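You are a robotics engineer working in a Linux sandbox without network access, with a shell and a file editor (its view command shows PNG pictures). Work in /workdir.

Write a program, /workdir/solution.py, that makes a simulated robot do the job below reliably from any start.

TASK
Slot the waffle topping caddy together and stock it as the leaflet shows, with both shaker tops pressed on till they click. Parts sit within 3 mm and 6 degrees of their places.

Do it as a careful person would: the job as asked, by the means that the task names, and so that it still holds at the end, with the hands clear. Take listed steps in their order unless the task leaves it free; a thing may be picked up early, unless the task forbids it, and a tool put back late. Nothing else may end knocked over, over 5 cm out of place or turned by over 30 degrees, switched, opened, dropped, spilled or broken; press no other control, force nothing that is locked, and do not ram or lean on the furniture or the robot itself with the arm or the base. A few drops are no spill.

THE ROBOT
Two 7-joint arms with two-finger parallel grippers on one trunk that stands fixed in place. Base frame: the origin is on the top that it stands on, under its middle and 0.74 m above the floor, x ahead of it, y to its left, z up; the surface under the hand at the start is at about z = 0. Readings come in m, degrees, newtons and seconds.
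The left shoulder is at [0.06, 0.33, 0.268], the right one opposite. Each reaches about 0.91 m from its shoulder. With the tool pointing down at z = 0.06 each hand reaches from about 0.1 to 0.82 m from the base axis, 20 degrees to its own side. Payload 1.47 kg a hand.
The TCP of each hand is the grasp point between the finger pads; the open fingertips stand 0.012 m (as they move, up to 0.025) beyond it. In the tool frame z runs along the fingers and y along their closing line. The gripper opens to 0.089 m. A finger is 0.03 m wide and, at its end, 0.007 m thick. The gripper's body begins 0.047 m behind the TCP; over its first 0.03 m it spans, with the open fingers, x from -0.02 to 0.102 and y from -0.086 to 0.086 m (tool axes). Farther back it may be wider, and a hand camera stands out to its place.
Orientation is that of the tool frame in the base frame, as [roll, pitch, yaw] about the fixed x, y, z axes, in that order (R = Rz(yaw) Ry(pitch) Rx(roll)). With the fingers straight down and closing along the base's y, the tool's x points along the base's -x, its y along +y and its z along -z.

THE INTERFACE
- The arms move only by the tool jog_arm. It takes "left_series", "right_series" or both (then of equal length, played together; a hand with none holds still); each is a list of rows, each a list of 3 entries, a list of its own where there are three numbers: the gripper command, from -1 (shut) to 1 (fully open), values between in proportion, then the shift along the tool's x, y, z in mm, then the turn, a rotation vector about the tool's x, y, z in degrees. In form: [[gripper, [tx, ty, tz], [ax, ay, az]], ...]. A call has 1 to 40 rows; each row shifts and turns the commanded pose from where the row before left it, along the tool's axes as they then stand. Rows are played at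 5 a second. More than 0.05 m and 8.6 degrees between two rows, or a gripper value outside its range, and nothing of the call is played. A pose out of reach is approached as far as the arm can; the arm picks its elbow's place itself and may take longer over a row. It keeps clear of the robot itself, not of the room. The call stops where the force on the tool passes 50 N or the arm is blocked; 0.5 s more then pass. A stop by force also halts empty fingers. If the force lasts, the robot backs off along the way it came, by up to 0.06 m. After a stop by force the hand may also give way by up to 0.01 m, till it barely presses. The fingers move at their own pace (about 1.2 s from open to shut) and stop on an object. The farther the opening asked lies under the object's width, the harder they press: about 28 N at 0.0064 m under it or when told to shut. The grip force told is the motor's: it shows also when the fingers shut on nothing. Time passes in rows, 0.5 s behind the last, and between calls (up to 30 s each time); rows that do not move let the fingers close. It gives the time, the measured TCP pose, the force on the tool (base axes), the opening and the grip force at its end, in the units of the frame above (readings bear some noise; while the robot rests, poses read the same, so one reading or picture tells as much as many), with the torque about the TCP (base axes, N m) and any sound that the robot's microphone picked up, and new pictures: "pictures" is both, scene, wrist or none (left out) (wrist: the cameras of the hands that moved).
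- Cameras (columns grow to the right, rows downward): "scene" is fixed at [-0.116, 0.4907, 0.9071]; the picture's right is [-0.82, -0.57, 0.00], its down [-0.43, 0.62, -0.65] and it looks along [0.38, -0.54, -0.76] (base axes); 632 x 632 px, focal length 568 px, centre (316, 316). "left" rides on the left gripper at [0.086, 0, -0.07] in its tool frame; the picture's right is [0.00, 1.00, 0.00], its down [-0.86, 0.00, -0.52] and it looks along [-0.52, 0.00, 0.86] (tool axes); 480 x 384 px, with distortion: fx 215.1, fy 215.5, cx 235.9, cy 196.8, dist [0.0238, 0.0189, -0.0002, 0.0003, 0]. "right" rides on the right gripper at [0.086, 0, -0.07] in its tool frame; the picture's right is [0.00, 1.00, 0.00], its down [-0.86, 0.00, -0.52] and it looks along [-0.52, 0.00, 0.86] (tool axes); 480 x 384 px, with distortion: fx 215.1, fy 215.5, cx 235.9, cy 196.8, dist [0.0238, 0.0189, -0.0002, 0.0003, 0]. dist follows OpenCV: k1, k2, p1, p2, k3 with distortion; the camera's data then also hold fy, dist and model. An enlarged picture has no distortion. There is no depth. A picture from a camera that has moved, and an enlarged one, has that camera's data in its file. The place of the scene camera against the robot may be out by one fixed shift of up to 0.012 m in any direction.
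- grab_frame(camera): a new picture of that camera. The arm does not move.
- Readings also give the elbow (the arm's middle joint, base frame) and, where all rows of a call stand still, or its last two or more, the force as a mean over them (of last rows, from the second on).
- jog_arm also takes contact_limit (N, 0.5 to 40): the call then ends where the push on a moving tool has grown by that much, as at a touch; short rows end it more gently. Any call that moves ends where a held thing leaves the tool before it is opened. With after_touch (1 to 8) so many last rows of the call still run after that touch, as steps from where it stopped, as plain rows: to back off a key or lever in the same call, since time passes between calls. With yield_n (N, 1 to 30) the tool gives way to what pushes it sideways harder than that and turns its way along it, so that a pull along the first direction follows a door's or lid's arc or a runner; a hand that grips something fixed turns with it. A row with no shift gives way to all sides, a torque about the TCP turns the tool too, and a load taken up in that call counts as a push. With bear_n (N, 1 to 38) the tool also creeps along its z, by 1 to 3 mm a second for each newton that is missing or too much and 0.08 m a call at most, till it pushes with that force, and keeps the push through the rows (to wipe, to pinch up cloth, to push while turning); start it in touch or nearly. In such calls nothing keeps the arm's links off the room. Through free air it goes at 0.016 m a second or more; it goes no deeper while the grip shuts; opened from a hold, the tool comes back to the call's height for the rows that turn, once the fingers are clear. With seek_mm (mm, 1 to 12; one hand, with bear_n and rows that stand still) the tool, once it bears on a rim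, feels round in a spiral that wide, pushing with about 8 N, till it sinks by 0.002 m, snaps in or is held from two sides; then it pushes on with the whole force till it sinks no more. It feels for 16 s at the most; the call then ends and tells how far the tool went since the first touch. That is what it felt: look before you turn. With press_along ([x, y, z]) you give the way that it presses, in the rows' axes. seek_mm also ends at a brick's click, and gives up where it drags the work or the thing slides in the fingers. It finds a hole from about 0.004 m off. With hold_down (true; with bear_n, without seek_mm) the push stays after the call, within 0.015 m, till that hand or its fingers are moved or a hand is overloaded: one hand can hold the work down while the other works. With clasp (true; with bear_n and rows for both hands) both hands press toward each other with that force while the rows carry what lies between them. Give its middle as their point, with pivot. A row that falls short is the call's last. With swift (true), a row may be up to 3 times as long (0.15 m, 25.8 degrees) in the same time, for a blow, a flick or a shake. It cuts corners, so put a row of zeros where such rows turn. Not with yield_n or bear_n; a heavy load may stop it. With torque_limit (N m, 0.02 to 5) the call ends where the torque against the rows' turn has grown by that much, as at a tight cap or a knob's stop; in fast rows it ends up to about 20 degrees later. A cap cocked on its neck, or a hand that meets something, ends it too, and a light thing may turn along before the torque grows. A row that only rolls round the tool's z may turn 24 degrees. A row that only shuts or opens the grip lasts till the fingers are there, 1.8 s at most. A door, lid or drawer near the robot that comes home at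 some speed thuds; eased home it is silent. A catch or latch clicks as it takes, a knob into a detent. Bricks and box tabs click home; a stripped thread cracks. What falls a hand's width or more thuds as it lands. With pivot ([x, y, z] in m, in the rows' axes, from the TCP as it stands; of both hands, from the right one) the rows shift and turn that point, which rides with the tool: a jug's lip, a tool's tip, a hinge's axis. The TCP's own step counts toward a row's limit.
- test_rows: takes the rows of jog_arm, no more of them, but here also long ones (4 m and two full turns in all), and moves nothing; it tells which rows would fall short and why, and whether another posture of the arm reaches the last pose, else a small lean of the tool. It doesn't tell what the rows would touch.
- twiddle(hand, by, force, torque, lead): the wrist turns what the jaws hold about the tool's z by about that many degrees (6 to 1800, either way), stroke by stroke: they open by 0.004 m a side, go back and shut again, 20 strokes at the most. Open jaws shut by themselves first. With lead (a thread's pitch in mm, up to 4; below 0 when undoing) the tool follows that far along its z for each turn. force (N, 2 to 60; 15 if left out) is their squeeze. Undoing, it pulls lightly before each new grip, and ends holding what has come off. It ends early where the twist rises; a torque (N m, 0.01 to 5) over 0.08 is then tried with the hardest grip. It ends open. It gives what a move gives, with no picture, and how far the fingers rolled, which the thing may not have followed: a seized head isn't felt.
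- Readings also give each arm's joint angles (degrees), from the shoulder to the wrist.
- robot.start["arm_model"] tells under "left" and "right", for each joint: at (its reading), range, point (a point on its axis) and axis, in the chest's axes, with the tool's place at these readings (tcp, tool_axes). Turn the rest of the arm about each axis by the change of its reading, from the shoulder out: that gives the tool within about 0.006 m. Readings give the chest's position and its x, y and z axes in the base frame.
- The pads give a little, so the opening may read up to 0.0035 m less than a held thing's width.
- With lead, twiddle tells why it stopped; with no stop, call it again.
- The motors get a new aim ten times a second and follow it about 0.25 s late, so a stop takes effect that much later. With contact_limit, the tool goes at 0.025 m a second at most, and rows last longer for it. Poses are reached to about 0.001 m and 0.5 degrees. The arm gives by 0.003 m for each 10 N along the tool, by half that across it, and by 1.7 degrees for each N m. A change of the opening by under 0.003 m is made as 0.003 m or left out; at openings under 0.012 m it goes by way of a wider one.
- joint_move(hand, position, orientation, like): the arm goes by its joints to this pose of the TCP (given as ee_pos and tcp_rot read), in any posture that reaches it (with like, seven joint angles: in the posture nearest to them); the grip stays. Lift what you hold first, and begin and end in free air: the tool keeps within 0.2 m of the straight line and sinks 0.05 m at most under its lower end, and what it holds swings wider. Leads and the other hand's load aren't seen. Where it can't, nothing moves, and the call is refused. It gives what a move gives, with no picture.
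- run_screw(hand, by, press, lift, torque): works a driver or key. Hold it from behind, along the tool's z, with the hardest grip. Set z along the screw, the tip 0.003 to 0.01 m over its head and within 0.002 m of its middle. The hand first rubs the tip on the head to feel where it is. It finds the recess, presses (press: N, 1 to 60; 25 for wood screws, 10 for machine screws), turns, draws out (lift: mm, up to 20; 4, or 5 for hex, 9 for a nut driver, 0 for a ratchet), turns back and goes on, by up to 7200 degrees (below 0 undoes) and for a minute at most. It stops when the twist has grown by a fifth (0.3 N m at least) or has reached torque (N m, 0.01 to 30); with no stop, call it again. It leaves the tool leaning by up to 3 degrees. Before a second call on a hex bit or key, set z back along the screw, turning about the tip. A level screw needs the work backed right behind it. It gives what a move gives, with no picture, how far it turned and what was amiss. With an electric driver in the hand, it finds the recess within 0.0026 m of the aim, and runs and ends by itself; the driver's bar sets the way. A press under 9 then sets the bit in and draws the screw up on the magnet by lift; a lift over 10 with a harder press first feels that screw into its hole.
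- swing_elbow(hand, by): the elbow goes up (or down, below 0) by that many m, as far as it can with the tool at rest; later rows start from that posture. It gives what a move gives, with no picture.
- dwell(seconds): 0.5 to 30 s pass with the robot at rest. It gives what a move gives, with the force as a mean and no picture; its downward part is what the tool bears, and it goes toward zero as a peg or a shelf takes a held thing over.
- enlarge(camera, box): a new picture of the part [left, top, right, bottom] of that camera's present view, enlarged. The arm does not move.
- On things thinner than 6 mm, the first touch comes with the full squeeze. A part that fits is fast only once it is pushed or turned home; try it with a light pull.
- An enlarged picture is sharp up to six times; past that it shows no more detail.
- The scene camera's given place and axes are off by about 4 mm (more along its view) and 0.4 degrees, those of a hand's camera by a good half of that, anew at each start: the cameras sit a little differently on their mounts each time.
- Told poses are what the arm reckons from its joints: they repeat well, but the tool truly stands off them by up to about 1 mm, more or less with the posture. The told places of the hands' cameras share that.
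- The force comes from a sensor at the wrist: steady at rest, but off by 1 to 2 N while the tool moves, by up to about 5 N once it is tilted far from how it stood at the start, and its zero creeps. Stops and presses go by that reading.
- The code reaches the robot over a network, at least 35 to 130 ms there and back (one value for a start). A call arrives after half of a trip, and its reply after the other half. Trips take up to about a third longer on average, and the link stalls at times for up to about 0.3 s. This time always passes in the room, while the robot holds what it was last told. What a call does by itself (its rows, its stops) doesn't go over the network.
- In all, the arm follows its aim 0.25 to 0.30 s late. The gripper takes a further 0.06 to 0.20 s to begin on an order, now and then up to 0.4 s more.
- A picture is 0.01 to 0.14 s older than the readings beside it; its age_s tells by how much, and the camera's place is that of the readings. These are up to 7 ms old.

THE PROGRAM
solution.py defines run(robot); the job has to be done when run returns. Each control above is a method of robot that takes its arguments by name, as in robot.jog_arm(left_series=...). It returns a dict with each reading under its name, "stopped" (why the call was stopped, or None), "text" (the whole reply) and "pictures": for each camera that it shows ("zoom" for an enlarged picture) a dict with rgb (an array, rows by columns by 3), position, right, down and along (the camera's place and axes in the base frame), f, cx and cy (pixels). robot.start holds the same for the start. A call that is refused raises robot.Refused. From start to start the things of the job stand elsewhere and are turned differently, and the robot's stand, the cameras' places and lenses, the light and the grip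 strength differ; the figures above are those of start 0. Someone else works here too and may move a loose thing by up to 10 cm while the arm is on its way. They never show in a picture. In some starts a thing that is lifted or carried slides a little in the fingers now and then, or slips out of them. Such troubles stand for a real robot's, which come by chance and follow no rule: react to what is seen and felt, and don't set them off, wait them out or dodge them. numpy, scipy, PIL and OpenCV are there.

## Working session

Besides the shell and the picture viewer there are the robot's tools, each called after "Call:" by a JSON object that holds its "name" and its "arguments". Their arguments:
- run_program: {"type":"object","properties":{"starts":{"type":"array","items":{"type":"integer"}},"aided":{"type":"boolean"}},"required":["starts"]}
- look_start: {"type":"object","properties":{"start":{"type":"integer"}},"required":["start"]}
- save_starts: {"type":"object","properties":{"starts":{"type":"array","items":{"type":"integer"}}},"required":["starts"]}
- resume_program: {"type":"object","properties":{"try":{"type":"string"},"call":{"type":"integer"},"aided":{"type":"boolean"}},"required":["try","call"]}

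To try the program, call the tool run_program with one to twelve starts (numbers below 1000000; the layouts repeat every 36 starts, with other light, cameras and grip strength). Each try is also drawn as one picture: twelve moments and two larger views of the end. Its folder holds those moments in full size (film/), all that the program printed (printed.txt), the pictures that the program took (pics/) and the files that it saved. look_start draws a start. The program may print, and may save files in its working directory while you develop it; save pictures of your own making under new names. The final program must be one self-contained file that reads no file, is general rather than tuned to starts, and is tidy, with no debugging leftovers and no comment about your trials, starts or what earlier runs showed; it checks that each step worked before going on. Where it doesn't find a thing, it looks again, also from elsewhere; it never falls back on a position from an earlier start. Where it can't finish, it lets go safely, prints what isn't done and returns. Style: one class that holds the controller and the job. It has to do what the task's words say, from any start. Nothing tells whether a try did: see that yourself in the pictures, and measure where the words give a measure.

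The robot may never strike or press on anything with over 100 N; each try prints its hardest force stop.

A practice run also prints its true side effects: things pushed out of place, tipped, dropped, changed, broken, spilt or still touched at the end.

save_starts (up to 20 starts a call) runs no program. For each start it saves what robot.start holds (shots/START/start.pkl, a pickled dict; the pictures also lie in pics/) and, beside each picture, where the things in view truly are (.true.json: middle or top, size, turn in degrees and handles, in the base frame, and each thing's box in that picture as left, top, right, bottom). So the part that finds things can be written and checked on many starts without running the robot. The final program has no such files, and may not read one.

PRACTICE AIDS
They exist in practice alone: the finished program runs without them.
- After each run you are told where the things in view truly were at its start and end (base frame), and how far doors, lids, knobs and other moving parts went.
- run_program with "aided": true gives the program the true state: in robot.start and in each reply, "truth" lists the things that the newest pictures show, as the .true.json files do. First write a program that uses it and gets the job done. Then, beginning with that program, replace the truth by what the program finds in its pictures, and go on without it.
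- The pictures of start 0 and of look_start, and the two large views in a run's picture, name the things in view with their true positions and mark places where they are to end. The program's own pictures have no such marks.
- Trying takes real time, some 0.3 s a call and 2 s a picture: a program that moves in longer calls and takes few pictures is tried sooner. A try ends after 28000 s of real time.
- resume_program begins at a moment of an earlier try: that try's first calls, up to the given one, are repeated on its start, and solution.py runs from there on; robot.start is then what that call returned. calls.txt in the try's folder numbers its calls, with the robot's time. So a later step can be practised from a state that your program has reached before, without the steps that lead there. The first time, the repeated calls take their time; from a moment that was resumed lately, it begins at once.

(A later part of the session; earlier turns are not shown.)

```bash
cd /workdir && wc -l src/*.py && cat src/00_head.py src/10_motion.py
```

```text
  307 src/00_head.py
  141 src/10_motion.py
  264 src/20_plan.py
  330 src/30_see.py
  328 src/40_find.py
  376 src/50_job.py
 1746 total
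"""Slots the waffle topping caddy together and stocks it as its leaflet shows.

Lengths are in mm, angles in degrees and poses are 4x4 matrices in the robot's base frame.
A thing's own frame lies in the middle of its foot, with x along its length and z up.
"""
from contextlib import suppress
from functools import lru_cache
from itertools import compress, product
from types import SimpleNamespace

import cv2
import numpy as np
from scipy.optimize import least_squares
from scipy.sparse import csr_matrix
from scipy.sparse.csgraph import dijkstra
from scipy.spatial.transform import Rotation

HANDS = ("left", "right")
MIRROR = {"left": -1, "right": 1}
FULL_GAP, DRAG_GAP = 89.0, 22.0
FLIGHT_HEIGHT = 400.0
WRIST = (0, 0, -247)

# Room that a thing takes up, as upright prisms: x, y, half length, half width, rounding, height.
PRISMS = {
    "base": [(0, 62.5, 102.5, 4, 0, 48), (0, -62.5, 102.5, 4, 0, 48), (98.5, 0, 4, 66, 0, 48), (-98.5, 0, 4, 66, 0, 48)],
    "rest": [(0, 0, 80, 77, 0, 21)],
    "divider": [(0, 0, 62, 3, 0, 46)],
    "board": [(0, 0, 98, 4, 0, 58), (0, 0, 84, 4, 0, 72), (0, 0, 70, 4, 0, 86), (0, 0, 56, 4, 0, 134)],
    "sign": [(0, 0, 40, 8.5, 0, 44)],
    "bottle": [(0, 0, 0, 0, 24, 92), (0, 0, 0, 0, 16, 111), (0, 0, 0, 0, 6, 130)],
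    "jar": [(0, 0, 0, 0, 24, 72), (0, 0, 0, 0, 22, 87)],
    "shaker": [(0, 0, 0, 0, 24, 74), (0, 0, 0, 0, 19, 86)],
    "top": [(0, 0, 0, 0, 23.3, 17)],
    "capped": [(0, 0, 0, 0, 24, 92)],
    "leaflet": [(0, 7.4 * i, 215, 102 - 7.4 * i, 0, 26.5 * (i + 1)) for i in range(10)],
    "post": [(-33, 0, 102, 30, 0, 80), (10, 0, 0, 0, 48, 80)],
    "arm": [(0, 0, 0, 0, 63, 15), (0, 0, 0, 0, 48, 150)],
}
# How a thing is held: its width, the opening on the way to it, the fingertips' height over its foot.
GRIPS = {
    "divider": (6, 20, 30), "board": (8, 32, 113), "sign": (17, 41, 22),
    "bottle": (48, 68, 67), "jar": (48, 68, 53), "shaker": (48, 68, 56), "capped": (48, 68, 56), "top": (46.6, 66, 3),
}
# How a fallen thing is held: its width, the opening on the way to it, how far the fingertips pass the grip's middle,
# the tool's leans, and the grips, each as x and z of its middle and its turn against an upright grip.
SIDE_LEANS = (-45, -55, -65, -75, -85, -155, -165)
SIDE_GRIPS = {
    "divider": (57.3, 59.7, 0.5, [-83], [(33.35, 43.5, (0, 0, 90)), (-33.35, 43.5, (0, 0, 90))]),
    "board": (19, 31, 3.2, [0], [(0, 124.5, (90, 0, 0)), (0, 124.5, (-90, 0, 0))]),
    "sign": (80, 89, 2.5, [-71], [(0, 26, (0, 0, 90))]),
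    "bottle": (48, 60, 8, SIDE_LEANS, [(0, z, (0, 0, 0)) for z in (48, 68)]),
    "top": (46.6, 60, 8, [-140], [(0, -2, (0, 0, 0))]),
    **dict.fromkeys(("jar", "shaker", "capped"), (48, 60, 8, SIDE_LEANS, [(0, z, (0, 0, 0)) for z in (24, 40, 56)])),
}
# How far over its seat the foot of a part is when it can first touch the caddy.
ENTRY = {"divider": 40, "board": 46, "sign": 14, "bottle": 46, "jar": 46, "shaker": 46, "capped": 46, "top": 11}
ROUND = ("bottle", "jar", "shaker", "capped", "top")
# Where the foot of a part is tried, one after the other, when it doesn't go in.
TAPS = [(0, 0), (0, 0), (0.8, 0), (-0.8, 0), (0, 0.7), (0, -0.7), (0.8, 0.8), (-0.8, -0.8), (0.8, -0.8), (-0.8, 0.8),
        (1.6, 0), (-1.6, 0), (0, 1.4), (0, -1.4)]
# The survey of the table: bearing and distance from the shoulder, and the tool's lean.
SURVEY = {
    "left": [(20, 360, -14), (-15, 450, -20), (-45, 360, -14), (-75, 300, -5)],
    "right": [(78, 300, -5), (50, 360, -14), (30, 450, -20), (0, 330, -8), (-15, 450, -20), (-50, 450, -20), (-90, 360, -14), (-140, 330, -8)],
}
# From where a place is viewed all round, in a frame whose x points away from the shoulder.
VIEWPOINTS = [(-40, 170), (130, 110), (0, 0), (130, -110), (-40, -170)]

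# Hue, its tolerance and the least and most saturation of each colour, in log chroma.
COLOURS = {
    "brown": (-35, 17, 0.33, 9), "wood": (-58, 22, 0.17, 0.58), "green": (-145, 35, 0.18, 9), "blue": (101, 25, 0.25, 9),
    "pink": (20, 13, 0.3, 9), "red": (0, 10, 0.6, 9), "orange": (-55, 11, 0.6, 9),
}
# Half outlines: of the plates, after their thickness, as x and z, and of the round things as radius and z.
PLATES = {
    "base": (133.7, [(102.85, 0), (102.85, 48)]),
    "divider": (6.0, [(62, 0), (62, 46), (6.2, 46), (4.7, 43.7), (4.7, 23)]),
    "board": (8.0, [(28.8, 0), (28.8, 23), (36.2, 23), (36.2, 0), (98, 0), (98, 48), (56, 90), (56, 128), (50, 134),
                    (0, 134), (0, 115), (39, 115), (39, 93)]),
    "sign": (17.0, [(40, 0), (40, 44)]),
    "leaflet": (1.0, [(210, 0), (210, 304)]),
}
PROFILES = {
    "shaker": [(24, 0), (24, 74), (18.8, 74), (18.8, 84), (17.8, 86)],
    "capped": [(24, 0), (24, 74), (23.3, 75), (23.3, 88.5), (20.5, 92)],
    "jar": [(24, 0), (24, 71), (22, 73), (22, 85), (20.7, 87)],
    "bottle": [(24, 0), (24, 86), (15.8, 98), (15.8, 111)],
    "top": [(19.4, 14), (19.4, 0), (23.3, 0), (23.3, 13.5), (20.5, 17)],
}
# The heights between which a thing is white or bears white letters.
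WHITE_BANDS = {"bottle": [(55, 79), (97, 130)], "jar": [(46, 66)], "shaker": [(48, 68)], "capped": [(48, 68)], "sign": [(33, 40)]}
HOLE_RING = 9.1
# The share of its edges or holes that has to be found for a thing to count as seen.
GOOD_FIT = {"base": 0.5, "divider": 0.5, "board": 0.42, "sign": 0.3, **dict.fromkeys(ROUND, 0.3), "shaker": 0.35}
# How well edges and colours from all round have to fit for a search to end at once, and for it to succeed at all.
SURE_FIT, FAIR_FIT = 0.26, 0.14
# Level layers by which things are found from afar, given as their prisms are.
PATTERNS = {
    "base": PRISMS["base"] + [(0, 0, 95, 59, 0, 8)],
    "board": [(0, 0, 96, 4, 0, 48), (0, 0, 56, 4, 0, 92), (0, 0, 52, 4, 0, 133)],
    "divider": [(0, 0, 62, 3, 0, 26), (0, 0, 62, 3, 0, 46)],
    "sign": [(0, 0, 40, 8.5, 0, 4), (0, 0, 40, 8.5, 0, 42)],
    "bottle": [(0, 0, 0, 0, 24, 5), (0, 0, 0, 0, 24, 85), (0, 0, 0, 0, 15, 110)],
    "jar": [(0, 0, 0, 0, 24, 5), (0, 0, 0, 0, 22, 85)],
    "shaker": [(0, 0, 0, 0, 24, 5), (0, 0, 0, 0, 19, 84)],
    "capped": [(0, 0, 0, 0, 24, 5), (0, 0, 0, 0, 24, 72)],
    "top": [(0, 0, 0, 0, 22, 12)],
    "leaflet": [(0, 0, 210, 96.5, 0, 0)],
}
MAP_STEP, WAY_STEP = 4.0, 10.0
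WORK_AREA = ((-150, -1000), (820, 720))

# The caddy in the frame of its base, whose y points from the labelled front to the back.
FLOOR, RIM, REST_FLOOR = 8.0, 48.0, 5.0
INNER_X, INNER_Y = 94.8, 58.8
GROOVE_X, CELL_X, CELL_Y = 32.5, 65.0, 31.3
TOP_SEAT, SIGN_SEAT = 75.0, 120.0
# The stock, the back row first: kind, colour, column and row. A row's middle goes in while there is room beside it.
STOCK = {
    "blueberry jar": ("jar", "blue", 0, 1), "strawberry bottle": ("bottle", "red", -1, 1), "caramel bottle": ("bottle", "orange", 1, 1),
    "sprinkles jar": ("jar", "pink", 0, -1), "sugar shaker": ("shaker", "white", -1, -1), "cinnamon shaker": ("shaker", "brown", 1, -1),
}
TOPS = {"first shaker top": "sugar shaker", "second shaker top": "cinnamon shaker"}
DIVIDERS = {"first divider": -1, "second divider": 1}
STEPS = [*DIVIDERS, "board", *STOCK, *TOPS, "sign"]


def frame(x=0.0, y=0.0, z=0.0, yaw=0.0):
    """The upright pose at a place."""
    pose = turn(0, 0, yaw)
    pose[:3, 3] = x, y, z
    return pose


def turn(*vector):
    """The pose that only turns, by a rotation vector."""
    pose = np.eye(4)
    pose[:3, :3] = Rotation.from_rotvec(vector, degrees=True).as_matrix()
    return pose


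def pointing_down(lean):
    """The tool's attitude with its x ahead and its body leaning towards its camera."""
    return turn(180, 0, 0) @ turn(0, -lean, 0)


def shifted(pose, x=0.0, y=0.0, z=0.0):
    """The pose moved along the base's axes."""
    return frame(x, y, z) @ pose


def at_height(pose, z):
    return shifted(pose, z=z - pose[2, 3])


def carried(pose, points):
    """Points of a frame, given in the frame that its pose is given in."""
    return np.asarray(points, float) @ pose[:3, :3].T + pose[:3, 3]


def rotation_vector(pose):
    return Rotation.from_matrix(pose[:3, :3]).as_rotvec(degrees=True)


def bearing(vector):
    return np.degrees(np.arctan2(vector[1], vector[0]))


def wrapped(angle, period=360):
    return (angle + period / 2) % period - period / 2


def box_points(x, y, z, spacing):
    """A lattice that fills a box, given by its ranges."""
    axes = [np.linspace(a, b, int(abs(b - a) / spacing) + 2) for a, b in (x, y, z)]
    return np.stack(np.meshgrid(*axes), -1).reshape(-1, 3)


def map_places(shape, area):
    """The points of the table for which the cells of a map stand."""
    return np.dstack([*np.indices(shape)[::-1] * MAP_STEP + np.reshape(area[0], (2, 1, 1)), np.zeros(shape)])


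def tip_reach(gap):
    """How far the fingertips stand beyond the TCP: they swing on links."""
    return 12 + np.sqrt(55 ** 2 - (gap / 2 - 9) ** 2) - 42


def ramp(value, zero, one):
    return np.clip((value - zero) / (one - zero), 0, 1)


def nudge(change):
    """The pose for a small shift and turn, given as six numbers."""
    return frame(*change[:3]) @ turn(*change[3:])


def apart(one, other):
    """The level distance between two poses."""
    return norm(one[:2, 3] - other[:2, 3])


def slant(pose):
    """The angle between a pose's z and straight up."""
    return np.degrees(np.arccos(np.clip(pose[2, 2], -1, 1)))


def fallen(pose):
    return slant(pose) > 10


def lies_low(tool):
    return slant(tool) < 130


def tilt_of(pose):
    """What is left of a tool pose without its place and the bearing of its x."""
    return turn(*rotation_vector(frame(yaw=-bearing(pose[:, 0])) @ pose))


def tilt_between(start, end, part):
    return tilt_of(start) @ turn(*part * rotation_vector(inverse(tilt_of(start)) @ tilt_of(end)))


def cheapest_path(costs, start, end):
    """The cells along the cheapest path through a stack of cost maps, whose last map adjoins the first."""
    costs[:, [0, -1]] = costs[:, :, [0, -1]] = 1e6
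    index = np.arange(costs.size).reshape(costs.shape)
    steps = [(1, 0, 0), (0, 1, 0), (0, 0, 1), (0, 1, 1), (0, 1, -1)]
    weights = np.ravel([(costs + np.roll(costs, step, (0, 1, 2))) * norm(np.multiply(step, (3, 1, 1))) for step in steps])
    links = np.tile(index.ravel(), len(steps)), np.ravel([np.roll(index, step, (0, 1, 2)) for step in steps])
    first, last = np.ravel_multi_index(np.transpose([start, end]), costs.shape, mode="wrap")
    _, onward = dijkstra(csr_matrix((weights, links)), directed=False, indices=last, return_predecessors=True)
    path = [first]
    while path[-1] != last:
        path.append(onward[path[-1]])
    return np.transpose(np.unravel_index(path, costs.shape))


def subdivided(way, stride):
    """The poses of a way with more between them, so that no step is longer than stride or turns by over a fifth of it."""
    poses = way[:1]
    for one, other in zip(way, way[1:]):
        shift, spin = other[:3, 3] - one[:3, 3], rotation_vector(inverse(one) @ other)
        count = int(max(norm(shift), 5 * norm(spin)) / stride) + 1
        poses += [shifted(one, *shift * part / count) @ turn(*spin * part / count) for part in range(1, count + 1)]
    return poses


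def height_of(kind):
    return PRISMS[kind][-1][-1]


def middle_of(kind, pose):
    return carried(pose, (0, 0, height_of(kind) / 2))


def posed(thing, pose):
    """A stand-in for a thing at another pose."""
    return SimpleNamespace(**{**vars(thing), "pose": pose})


def levelled(kind, pose):
    """A thing's pose turned about its middle until it stands or lies level."""
    up = max([*pose[:3, :3].T, *-pose[:3, :3].T], key=lambda axis: axis[2])
    pivot = frame(*middle_of(kind, pose), bearing(up))
    return pivot @ turn(0, -np.degrees(np.arccos(min(up[2], 1))), 0) @ inverse(pivot) @ pose


inverse = np.linalg.inv
norm = np.linalg.norm


class CaddyJob:
    """Controls both arms and does the job with them."""

    def __init__(self, robot):
        self.robot = robot
        self.reading = robot.start
        chest = np.array(robot.start["chest position"])
        self.shoulder = {hand: 1000 * (chest + robot.start["arm_model"][hand]["point"][0]) for hand in HANDS}
        self.aim = {hand: self.tool(hand) for hand in HANDS}
        self.opening = {hand: FULL_GAP for hand in HANDS}
        self.load = {hand: None for hand in HANDS}
        self.mount = {hand: inverse(self.tool(hand)) @ self.camera_pose(robot.start["pictures"][hand]) for hand in HANDS}
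        self.mount_error = {hand: np.eye(4) for hand in HANDS}
        self.table_colour = {}
        self.calibrated = []
        self.hand = HANDS[0]
        self.bare_table = None
        self.rest_play = 40.0
        self.things = {}
        self.add("post", "post", frame())
        for hand in HANDS:
            self.add(hand + " arm", "arm", frame(*self.shoulder[hand][:2]), "white")

    def add(self, name, kind, pose, colour=None):
        self.things[name] = SimpleNamespace(name=name, kind=kind, pose=pose, colour=colour, placed=False, lost=False, tried=[])
        return self.things[name]

    def note(self, thing, pose):
        """Keeps a thing's new pose; the base takes along what has been put into it."""
        for part in self.things.values():
            if part.placed and thing.kind == "base":
                part.pose = pose @ inverse(thing.pose) @ part.pose
        thing.pose = pose

    # ------------------------------------------------------------------ moving

    def tool(self, hand):
        """The pose of the TCP as last read."""
        pose = frame(*1000 * np.array(self.reading[hand + "_ee_pos"]))
        pose[:3, :3] = Rotation.from_euler("xyz", self.reading[hand + "_tcp_rot"], degrees=True).as_matrix()
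        return pose

    def gap(self, hand):
        return 1000 * self.reading[hand + "_finger_gap"]

    def rows(self, hand, way, stride):
        """Rows that lead from the hand's aim through the poses of a way, none longer than stride."""
        grip = float(np.clip(2 * self.opening[hand] / FULL_GAP - 1, -1, 1))
        poses = subdivided([self.aim[hand], *way], stride)
        steps = [inverse(one) @ other for one, other in zip(poses, poses[1:])]
        return [[grip, step[:3, 3].tolist(), rotation_vector(step).tolist()] for step in steps]

    def move(self, hand, way, stride=40.0, **options):
        """Moves through the poses of a way and tells whether the move ran to its end."""
        before = self.tool(hand)
        rows = self.rows(hand, way, stride)
        for first in range(0, len(rows), 40):
            self.reading = self.robot.jog_arm(**{hand + "_series": rows[first:first + 40]}, pictures="none", **options)
            if self.reading["stopped"]:
                break
        # Rows add to the pose last commanded, which isn't told: it is reckoned, and drawn towards the readings.
        error = inverse(way[-1]) @ self.tool(hand)
        shift, spin = error[:3, 3], rotation_vector(error)
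        if self.reading["stopped"] or norm(shift) > 2.5 or norm(spin) > 1.2:
            self.aim[hand] = self.tool(hand)
        else:
            self.aim[hand] = way[-1] @ frame(*shift / 3) @ turn(*spin / 3)
        return self.follow_load(hand, before)

    def follow_load(self, hand, before):
        """Takes a hand's load along from the tool's pose before a move, and tells whether the move ran to its end."""
        thing = self.load[hand]
        if thing:
            thing.pose = self.tool(hand) @ inverse(before) @ thing.pose
            if "left the tool" in (self.reading["stopped"] or "") or self.gap(hand) < thing.held.width - 4.5:
                thing.lost, self.load[hand] = True, None
                raise RuntimeError(f"the {thing.name} slipped out of the {hand} hand")
        return not self.reading["stopped"]

    def go(self, hand, way, stride=40.0):
        """Moves through free air and makes sure of the arrival."""
        for _ in range(3):
            if not self.move(hand, way + way[-1:], stride):
                raise RuntimeError(f"the {hand} arm was stopped ({self.reading['stopped']})")
            way = way[-1:]
            error = inverse(way[0]) @ self.tool(hand)
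            if norm(error[:3, 3]) < 2 and norm(rotation_vector(error)) < 0.8:
                return
            if norm(self.reading[hand + "_contact_force"]) > 14:
                raise RuntimeError(f"the {hand} hand has met something")
        if norm(error[:3, 3]) > 8:
            raise RuntimeError(f"the {hand} arm fell short")

    def settle(self, hand, pose, point, tolerance=0.3):
        """Brings a point of the tool frame exactly over its place, always from the same side as the joints stick."""
        aim = pose
        for _ in range(5):
            self.go(hand, [shifted(aim, 2.5, 2.5, 6), shifted(aim, z=4), aim], 8)
            error = inverse(self.tool(hand)) @ pose
            miss = carried(pose, point) - carried(self.tool(hand), point)
            spin = rotation_vector(error)
            if norm(miss[:2]) < tolerance and abs(spin[2]) < tolerance:
                return
            aim = shifted(self.aim[hand], *miss) @ frame(*point) @ turn(*spin) @ frame(*-point)

    def lower(self, hand, depth, stride, limit):
        """Goes straight down until it touches with that force, and tells whether it met nothing."""
        return self.move(hand, [shifted(self.aim[hand], z=-depth)], stride, contact_limit=limit)

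    def lift(self, hand, height, stride=10.0):
        self.go(hand, [shifted(self.aim[hand], z=height)], stride)

    def set_fingers(self, hand, opening):
        self.opening[hand] = opening
        self.move(hand, [self.aim[hand]])

    def reaches(self, hand, way):
        """Whether the arm can follow a way from where it stands."""
        try:
            reply = self.robot.test_rows(**{hand + "_series": self.rows(hand, way[:-1:len(way) // 36 + 1] + way[-1:], 1000)})
        except self.robot.Refused:
            return False
        return "every row is in reach" in reply["text"]

    def polar(self, hand, pose):
        """Bearing and distance of a tool pose from the shoulder, and the tool's yaw against that bearing."""
        offset = pose[:2, 3] - self.shoulder[hand][:2]
        return bearing(offset), norm(offset), wrapped(bearing(pose[:, 0]) - bearing(offset))

    def around_shoulder(self, hand, azimuth, radius, height, twist=0.0):
        x, y, _ = self.shoulder[hand]
        return frame(x, y, height, azimuth) @ frame(radius, 0, 0, twist)

    def arc(self, hand, start, end):
        """A way between two poses that swings round the shoulder and keeps the wrist within its range."""
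        first, last = (np.r_[self.polar(hand, pose), pose[2, 3]] for pose in (start, end))
        count = int(np.max(np.abs(last - first) / (15, 150, 45, 300))) + 1
        way = []
        for part in np.arange(1, count) / count:
            azimuth, radius, twist, height = first + part * (last - first)
            way.append(self.around_shoulder(hand, azimuth, radius, height, twist) @ tilt_between(start, end, part))
        return way + [end]

    def fly(self, hand, pose):
        """Takes a hand to a pose high over the table, if it is empty or will lie low with the elbow up over the line to it."""
        if self.aim[hand][2, 3] < FLIGHT_HEIGHT - 80:
            rise = self.eased(at_height(self.aim[hand], max(self.aim[hand][2, 3], 230)))
            self.move(hand, [at_height(self.aim[hand], rise[2, 3]), rise, at_height(rise, FLIGHT_HEIGHT - 40)])
        azimuth, _, twist = self.polar(hand, pose)
        roll = np.degrees(np.arcsin(pose[2, 0])) * np.sin(np.radians(twist)) * lies_low(pose)
        like = [MIRROR[hand] * azimuth, -20 + abs(roll) / 3, 0, 115, MIRROR[hand] * roll, 75, -MIRROR[hand] * np.clip(twist + roll / 2, -170, 170)]
        angles, before = Rotation.from_matrix(pose[:3, :3]).as_euler("xyz", degrees=True), self.tool(hand)
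        if not self.load[hand] or lies_low(pose):
            with suppress(self.robot.Refused):
                self.reading = self.robot.joint_move(hand=hand, position=(pose[:3, 3] / 1000).tolist(),
                                                     orientation=angles.tolist(), like=[float(a) for a in like])
                self.aim[hand] = self.tool(hand)
                return self.follow_load(hand, before)
        way = self.arc(hand, self.aim[hand], pose) + [pose]
        return self.reaches(hand, way) and self.move(hand, way)

    def park(self, hand):
        """Swings an arm out to its own side, away from the work."""
        pose = self.around_shoulder(hand, -115 * MIRROR[hand], 450, 420) @ pointing_down(0)
        if apart(pose, self.tool(hand)) > 20:
            self.fly(hand, pose)

    def use(self, hand):
        """Makes room for an arm."""
        self.park(HANDS[1 - HANDS.index(hand)])
        self.hand = hand

    def wait(self, seconds):
        self.reading = self.robot.dwell(seconds=seconds)
```

```bash
cd /workdir && cat src/20_plan.py
```

```text
    # ---------------------------------------------------------------- planning

    @staticmethod
    def gripper_parts(gap):
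        """Points that fill the fingers, their knuckles and the gripper's housing, in the tool frame."""
        tip, inner, elbow = tip_reach(gap), gap / 2, 53 + 0.39 * gap
        finger = np.vstack([box_points((-15, 15), (inner, inner + 7), (tip - 38, tip), 9),
                            box_points((-8.5, 8.5), (inner + 7, inner + 13), (tip - 38, tip - 9), 9)])
        knuckle = np.vstack([box_points((-7, 7), (50, elbow), (-52, -41), 9),
                             *(np.linspace((x, inner + 13, tip - 38), (x, elbow, -41), 7) for x in (-8, 8))])
        return [finger, knuckle, finger * (1, -1, 1), knuckle * (1, -1, 1), box_points((-20, 28), (-50, 50), (-77, -46), 16)]

    def hand_points(self, gap):
        """Points that fill the gripper, its camera, the hump on its back and the wrist, in the tool frame."""
        rim = np.radians(np.arange(0, 360, 20))
        wrist = [np.c_[45 * np.cos(rim), 45 * np.sin(rim), np.full(len(rim), z)] for z in range(-80, -300, -26)]
        camera, hump = box_points((28, 102), (-25, 25), (-95, -50), 16), box_points((-57, -45), (-20, 20), (-130, -83), 25)
        return np.vstack([*self.gripper_parts(gap), camera, hump, *wrist])

    @staticmethod
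    @lru_cache
    def body_points(kind):
        """Points over the underside of a thing and the tops of its prisms, in its own frame."""
        layers = []
        for _, _, length, width, rounding, height in [(*PRISMS[kind][0][:5], 0), *PRISMS[kind]]:
            points = box_points((-length - rounding, length + rounding), (-width - rounding, width + rounding), (0, 0), 14)
            layers.append(points / (np.maximum(norm(points, axis=1, keepdims=True) / rounding, 1) if rounding else 1) + (0, 0, height))
        return np.vstack(layers)

    def prisms(self, without=(), near=None):
        """The prisms of the things that stand about: x, y, cos, sin, half length, half width, rounding, top."""
        table = []
        for thing in self.things.values():
            if thing.name not in without and not thing.lost and (near is None or norm(thing.pose[:2, 3] - near[0][:2]) < near[1]):
                pose, shapes = thing.pose, PRISMS[thing.kind]
                if fallen(pose):
                    points = carried(pose, self.body_points(thing.kind))
                    middle, size, yaw = cv2.minAreaRect(points[:, :2].astype(np.float32))
                    pose, shapes = frame(*middle, 0, yaw), [(0, 0, size[0] / 2, size[1] / 2, 0, points[:, 2].max())]
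                yaw = np.radians(bearing(pose[:, 0]))
                for x, y, length, width, rounding, height in shapes:
                    x, y, top = carried(pose, (x, y, height))
                    table.append((x, y, np.cos(yaw), np.sin(yaw), length, width, rounding, top))
        return np.reshape(table, (-1, 8))

    @staticmethod
    def separation(points, prisms):
        """For each point and prism, how far the point lies beside the prism and how far above it."""
        x, y, cos, sin, length, width, rounding, top = prisms.T
        dx, dy = points[:, :1] - x, points[:, 1:2] - y
        along, across = np.abs(cos * dx + sin * dy) - length, np.abs(cos * dy - sin * dx) - width
        beside = np.hypot(np.maximum(along, 0), np.maximum(across, 0)) + np.minimum(np.maximum(along, across), 0)
        return beside - rounding, points[:, 2:] - top

    def relief(self, spots, prisms, far, near):
        """The height of the prisms at spots of the table, which fades between two distances from them."""
        beside, above = self.separation(spots, prisms)
        return np.max(-above * ramp(beside, far, near), 1, initial=0)

    def clearance(self, points, prisms):
        beside, above = self.separation(points, prisms)
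        return np.min(np.maximum(beside, above))

    def columns(self):
        """The upright parts of the robot, each with the distance that a hand has to keep from its axis."""
        return [(self.shoulder[hand][:2], 80) for hand in HANDS] + [(np.zeros(2), 45)]

    def column_room(self, points):
        return np.min([norm(points[:, :2] - axis, axis=1) - margin for axis, margin in self.columns()], 0)

    def table_room(self, points):
        """How far points lie from the table's edges and from things that have no part in the job."""
        cells = np.rint((points[:, :2] - WORK_AREA[0]) / MAP_STEP).astype(int)
        columns, rows = np.clip(cells, 0, np.array(self.bare_table.shape[::-1]) - 1).T
        return self.bare_table[rows, columns]

    def eased(self, pose):
        """A tool pose moved out from the robot's columns to the nearest place where the hand can turn freely."""
        shifts = np.mgrid[0:201:10, -200:201:10].reshape(2, -1).T
        free = self.column_room(pose[:2, 3] + shifts) > 140
        return shifted(pose, *shifts[np.argmin(norm(shifts, axis=1) + 1000 * ~free)])

    def heights_needed(self, poses, points, prisms, margin):
        """How high each of some tool poses has to be for points of the tool frame to clear the table by a margin and all prisms by two."""
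        heights = []
        for pose in poses:
            swept = carried(at_height(pose, 0), points)
            beside, above = self.separation(swept, prisms)
            heights.append(margin - np.min(above[beside < margin] - margin, initial=swept[:, 2].min()))
        return np.array(heights)

    def route(self, hand, start, end, points, prisms):
        """A way from one pose to another that rises as far as points of the tool frame need to pass over all prisms."""
        def across(first, last):
            if apart(first, last) < 40 and norm(rotation_vector(inverse(first) @ last)) < 10:
                return [first, last]
            return [first, self.eased(first), *self.arc(hand, self.eased(first), self.eased(last)), last]

        level = across(at_height(start, 0), at_height(end, 0))
        safe = self.heights_needed(subdivided(level, 20), points, prisms, 18 if len(level) > 2 else 2).max()
        if min(slant(start), slant(end)) < 140:
            safe = max(safe, 260)
        return across(*(at_height(pose, max(safe, pose[2, 3])) for pose in (start, end))) + [end]

    def harm_map(self, hand, end, places, yaws):
        """For each yaw of the tool and each place, the harm that it would do if the load fell there."""
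        thing, spots, shape = self.load[hand], places.reshape(-1, 3), places.shape[:2]
        prisms = self.prisms((thing.name,))
        relief = self.relief(spots, prisms, 26, 6) + 1000 * (self.column_room(spots) < 15) + 120 * (self.table_room(spots) == 0)
        room = np.minimum(self.separation(spots, prisms)[0].min(1), self.table_room(spots) - 30)
        offset = (spots - self.shoulder[hand])[:, :2]
        harm = (1 if thing.kind in ROUND else 8) + 12 * ramp(room, 60, 24) + 20 * ramp(np.abs(norm(offset, axis=1) - 440), 250, 320)
        harms = []
        for yaw in yaws:
            swept = self.envelope(hand) @ (frame(yaw=yaw) @ tilt_of(end))[:3, :3].T
            swept = swept[np.argsort(swept[:, 2])]
            cells, lowest = np.unique(np.rint(swept[:, :2] / WAY_STEP).astype(int), axis=0, return_index=True)
            fall = np.max([np.roll(relief.reshape(shape), -cell, (0, 1)) - z for cell, z in zip(cells, swept[lowest, 2] - swept[0, 2])], 0)
            harms.append(fall / 8 + (harm + 300 * ramp(np.abs(wrapped(yaw - bearing(offset.T))), 150, 175)).reshape(shape))
        return np.array(harms)

    def low_way(self, hand, end):
        """A way that keeps a load low and over bare table, where a fall does least harm."""
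        start = self.aim[hand]
        ends = np.array([(bearing(pose[:, 0]) % 360, *pose[:2, 3]) for pose in (start, end)])
        low, high, step = np.r_[0, ends.min(0)[1:] - 260], ends.max(0) + 260, (15, WAY_STEP, WAY_STEP)
        places = np.moveaxis(np.mgrid[low[1]:high[1]:WAY_STEP, low[2]:high[2]:WAY_STEP, 0:1], 0, -1)[:, :, 0]
        cells = cheapest_path(self.harm_map(hand, end, places, range(0, 360, 15)), *np.rint((ends - low) / step).astype(int))
        track = np.vstack([ends[0], ends[0], low + cells[1:-1] * step, ends[1], ends[1]])
        track[:, 0] = np.unwrap(track[:, 0], period=360)
        for _ in range(4):
            track[1:-1] = (track[:-2] + 2 * track[1:-1] + track[2:]) / 4
        poses = [frame(x, y, 0, yaw) @ tilt_between(start, end, index / (len(track) - 1)) for index, (yaw, x, y) in enumerate(track)]
        needed = self.heights_needed(poses, self.envelope(hand), self.prisms((self.load[hand].name,)), 12)
        steps = np.abs(np.arange(len(poses)) - np.arange(len(poses))[:, None])
        way = [at_height(pose, z) for pose, z in zip(poses, np.max(needed - 16 * np.maximum(steps - 2, 0), 1))]
        return [way[0], *way[:-1:2], way[-1], end]

    def hoist(self, hand, pose):
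        """Takes a load to a pose over all that stands between; a tool that will lie low comes down with the elbow raised."""
        if lies_low(pose):
            self.overlook(hand, pose, self.polar(hand, pose)[2])
            self.fly(hand, at_height(pose, FLIGHT_HEIGHT - 100))
            with suppress(self.robot.Refused):
                self.reading = self.robot.swing_elbow(hand=hand, by=0.3)
            if abs(self.reading[hand + "_joint angles"][-1]) < 90:
                raise RuntimeError(f"the {hand} wrist would hang under the tool")
        self.go(hand, self.way_to(hand, pose), 12 if lies_low(pose) else 35)

    def carry(self, hand, pose):
        """Takes a load to a pose, and makes sure that it hasn't slid in the fingers before it passes over anything."""
        way = apart(pose, self.aim[hand]) > 40 and min(slant(pose), slant(self.aim[hand])) > 140 and self.low_way(hand, pose)
        if not way or not self.reaches(hand, way):
            return self.hoist(hand, pose)
        thing = self.load[hand]
        body, prisms = carried(inverse(self.tool(hand)) @ thing.pose, self.body_points(thing.kind)), self.prisms((thing.name,))
        over = [self.separation(carried(step, body), prisms)[0].min() < 4 for step in way]
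        stops = [index for index in range(3, len(way)) if over[index] and not over[index - 1]]
        for first, last in zip([0, *stops], [*stops, None]):
            if first and norm((self.measure_grasp(hand) - thing.held.grasp)[:3, 3]) > 11:
                raise RuntimeError(f"the {thing.name} has slid in the {hand} hand")
            self.go(hand, way[first:last], 35)

    def envelope(self, hand):
        """The points of a hand and of what it holds, in the tool frame."""
        thing = self.load[hand]
        if thing:
            return self.loaded_points(thing.kind, inverse(thing.pose) @ self.tool(hand), thing.held.width)
        return self.hand_points(self.opening[hand])

    def loaded_points(self, kind, grasp, width):
        return np.vstack([self.hand_points(width), carried(inverse(grasp), self.body_points(kind))])

    def way_to(self, hand, pose):
        held = (self.load[hand].name,) if self.load[hand] else ()
        return self.route(hand, self.aim[hand], pose, self.envelope(hand), self.prisms(held))

    def strain(self, hand, pose):
        """A cost for how near a tool pose lies to the limits of the arm; a tool that lies low needs bare table under it."""
        if lies_low(pose) and self.table_room(np.linspace(pose[:3, 3], carried(pose, WRIST), 10)).min() < 60:
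            return np.inf
        wrist = carried(pose, WRIST) - self.shoulder[hand]
        stretch = np.hypot(norm(wrist[:2]) - 76, wrist[2])
        _, radius, twist = self.polar(hand, pose)
        camera = norm(carried(pose, (102, 0, -70))[:2] - self.shoulder[hand][:2])
        outward = pose[:2, 2] @ wrist[:2] / norm(wrist[:2])
        forearm = self.shoulder[hand][2] + wrist[2] + 100 * min(outward, 0)
        if not 100 < stretch < 655 or camera < 85 or outward > 0.55 or forearm < 62:
            return np.inf
        excess = [(170 - stretch) / 20, (stretch - 560) / 30, (abs(twist) - 125) / 25, (170 - camera) / 40]
        return np.sum(np.maximum(excess, 0) ** 2) + abs(twist) / 400 + radius / 1000

    def in_caddy(self, pose):
        return np.all(np.abs(carried(inverse(self.things["base"].pose), pose[:3, 3])[:2]) < (100, 64))

    def opening_for(self, thing):
        width, opening, _ = GRIPS[thing.kind]
        if self.crowded_by_board(thing) is not None:
            return width + 9
        return width + 6 if thing.kind in ROUND and self.in_caddy(thing.pose) else opening

    def grasps(self, thing):
        """The ways to hold a thing: the tool's pose in its frame, its width there and the opening on the way to it."""
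        width, _, tips = GRIPS[thing.kind]
        for lean in (0, 10, 20, 30, -10, -20):
            corner = 12 * abs(np.sin(np.radians(lean))) * (thing.kind in ROUND)
            yield frame(z=tips + corner) @ pointing_down(lean) @ frame(z=-tip_reach(width)), width, self.opening_for(thing)
        if fallen(thing.pose):
            width, opening, depth, leans, grips = SIDE_GRIPS[thing.kind]
            for lean, (x, z, spin) in product(leans, grips):
                yield frame(x, 0, z) @ turn(*spin) @ pointing_down(lean) @ frame(z=depth - tip_reach(width)), width, opening

    def options(self, thing, goals, hands):
        """Ways to take a thing and to set it at one of its goals, the best first."""
        beside_board = ("board",) if self.crowded_by_board(thing) is not None else ()
        prisms = self.prisms(without=(thing.name, *beside_board))
        spins = range(0, 360, 15) if thing.kind in ROUND else (0, 180)

        def crowding(pose, hand_points, least):
            points = carried(pose, hand_points)
            room = min(self.clearance(points, prisms), points[:, 2].min() + 1 + fallen(thing.pose))
            free = self.column_room(points).min()
            if room <= least or free <= 0 or slant(pose) < 140 and self.clearance(carried(pose, [WRIST]), prisms) < 100:
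                return np.inf
            return 40 / (room - least + 1) + 20 / (free + 5)

        found = []
        for index, (grasp, width, opening) in enumerate(self.grasps(thing)):
            open_hand, shut_hand = self.hand_points(opening), self.hand_points(width + 5)
            if fallen(thing.pose):
                open_hand = np.vstack([open_hand, open_hand - (0, 0, self.hover_height(thing))])
            picks = [(spin, thing.pose @ frame(yaw=spin) @ grasp) for spin in spins]
            picks = [(spin, pick) for spin, pick in picks if slant(pick) > 125]
            ends = [(hand, goal, self.strain(hand, goal @ grasp)) for hand in hands for goal in goals if picks]
            ends = [(hand, goal, end + crowding(goal @ grasp, shut_hand, -1) / 4) for hand, goal, end in ends if np.isfinite(end)]
            for spin, pick in picks:
                cost = crowding(pick, open_hand, -3 if self.in_caddy(thing.pose) else 1) + (180 - slant(pick)) / (3 if beside_board else 6)
                starts = {hand: cost + self.strain(hand, pick) + 0.4 * (hand != self.hand) + thing.tried.count((hand, index)) ** 3 for hand in hands}
                found += [SimpleNamespace(cost=starts[hand] + end, hand=hand, spin=spin, index=index, grasp=grasp, width=width, opening=opening, goal=goal)
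                          for hand, goal, end in ends if np.isfinite(starts[hand] + end)]
        return sorted(found, key=lambda option: option.cost)

    def free_spots(self, thing):
        """Poses on the bare table near the caddy in which a thing has room round it.

        A thing that is upside down can't be stood up in one go: a container comes to lie, a top is set on its edge.
        """
        spots = map_places(self.bare_table.shape, WORK_AREA)[::5, ::5].reshape(-1, 3)
        attitude = frame()
        if slant(thing.pose) > 135:
            attitude = frame(z=22) @ turn(0, 71, 0) if thing.kind == "top" else frame(-height_of(thing.kind) / 2, 0, 24) @ turn(0, 90, 0)
        prisms, found = self.prisms((thing.name,)), []
        from_base, from_thing = (norm(spots - pose[:3, 3], axis=1) for pose in (self.things["base"].pose, thing.pose))
        for yaw in range(0, 360, 30):
            along = [spots + frame(yaw=yaw)[:3, 0] * PRISMS[thing.kind][0][2] * part for part in np.linspace(-1, 1, 5)]
            room = np.min([np.minimum(self.separation(places, prisms)[0].min(1), self.table_room(places)) for places in along], 0)
            cost = from_base + from_thing / 2 + 5 * np.maximum(100 - room, 0) + 3 * np.maximum(190 - self.column_room(spots), 0)
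            cost[(room < 45) | (from_base < 150)] = np.inf
            for _ in range(30 if fallen(thing.pose) else 8):
                if np.isfinite(cost.min()):
                    found.append(frame(*spots[cost.argmin()], yaw) @ attitude)
                    cost[norm(spots - spots[cost.argmin()], axis=1) < 70] = np.inf
        return found
```

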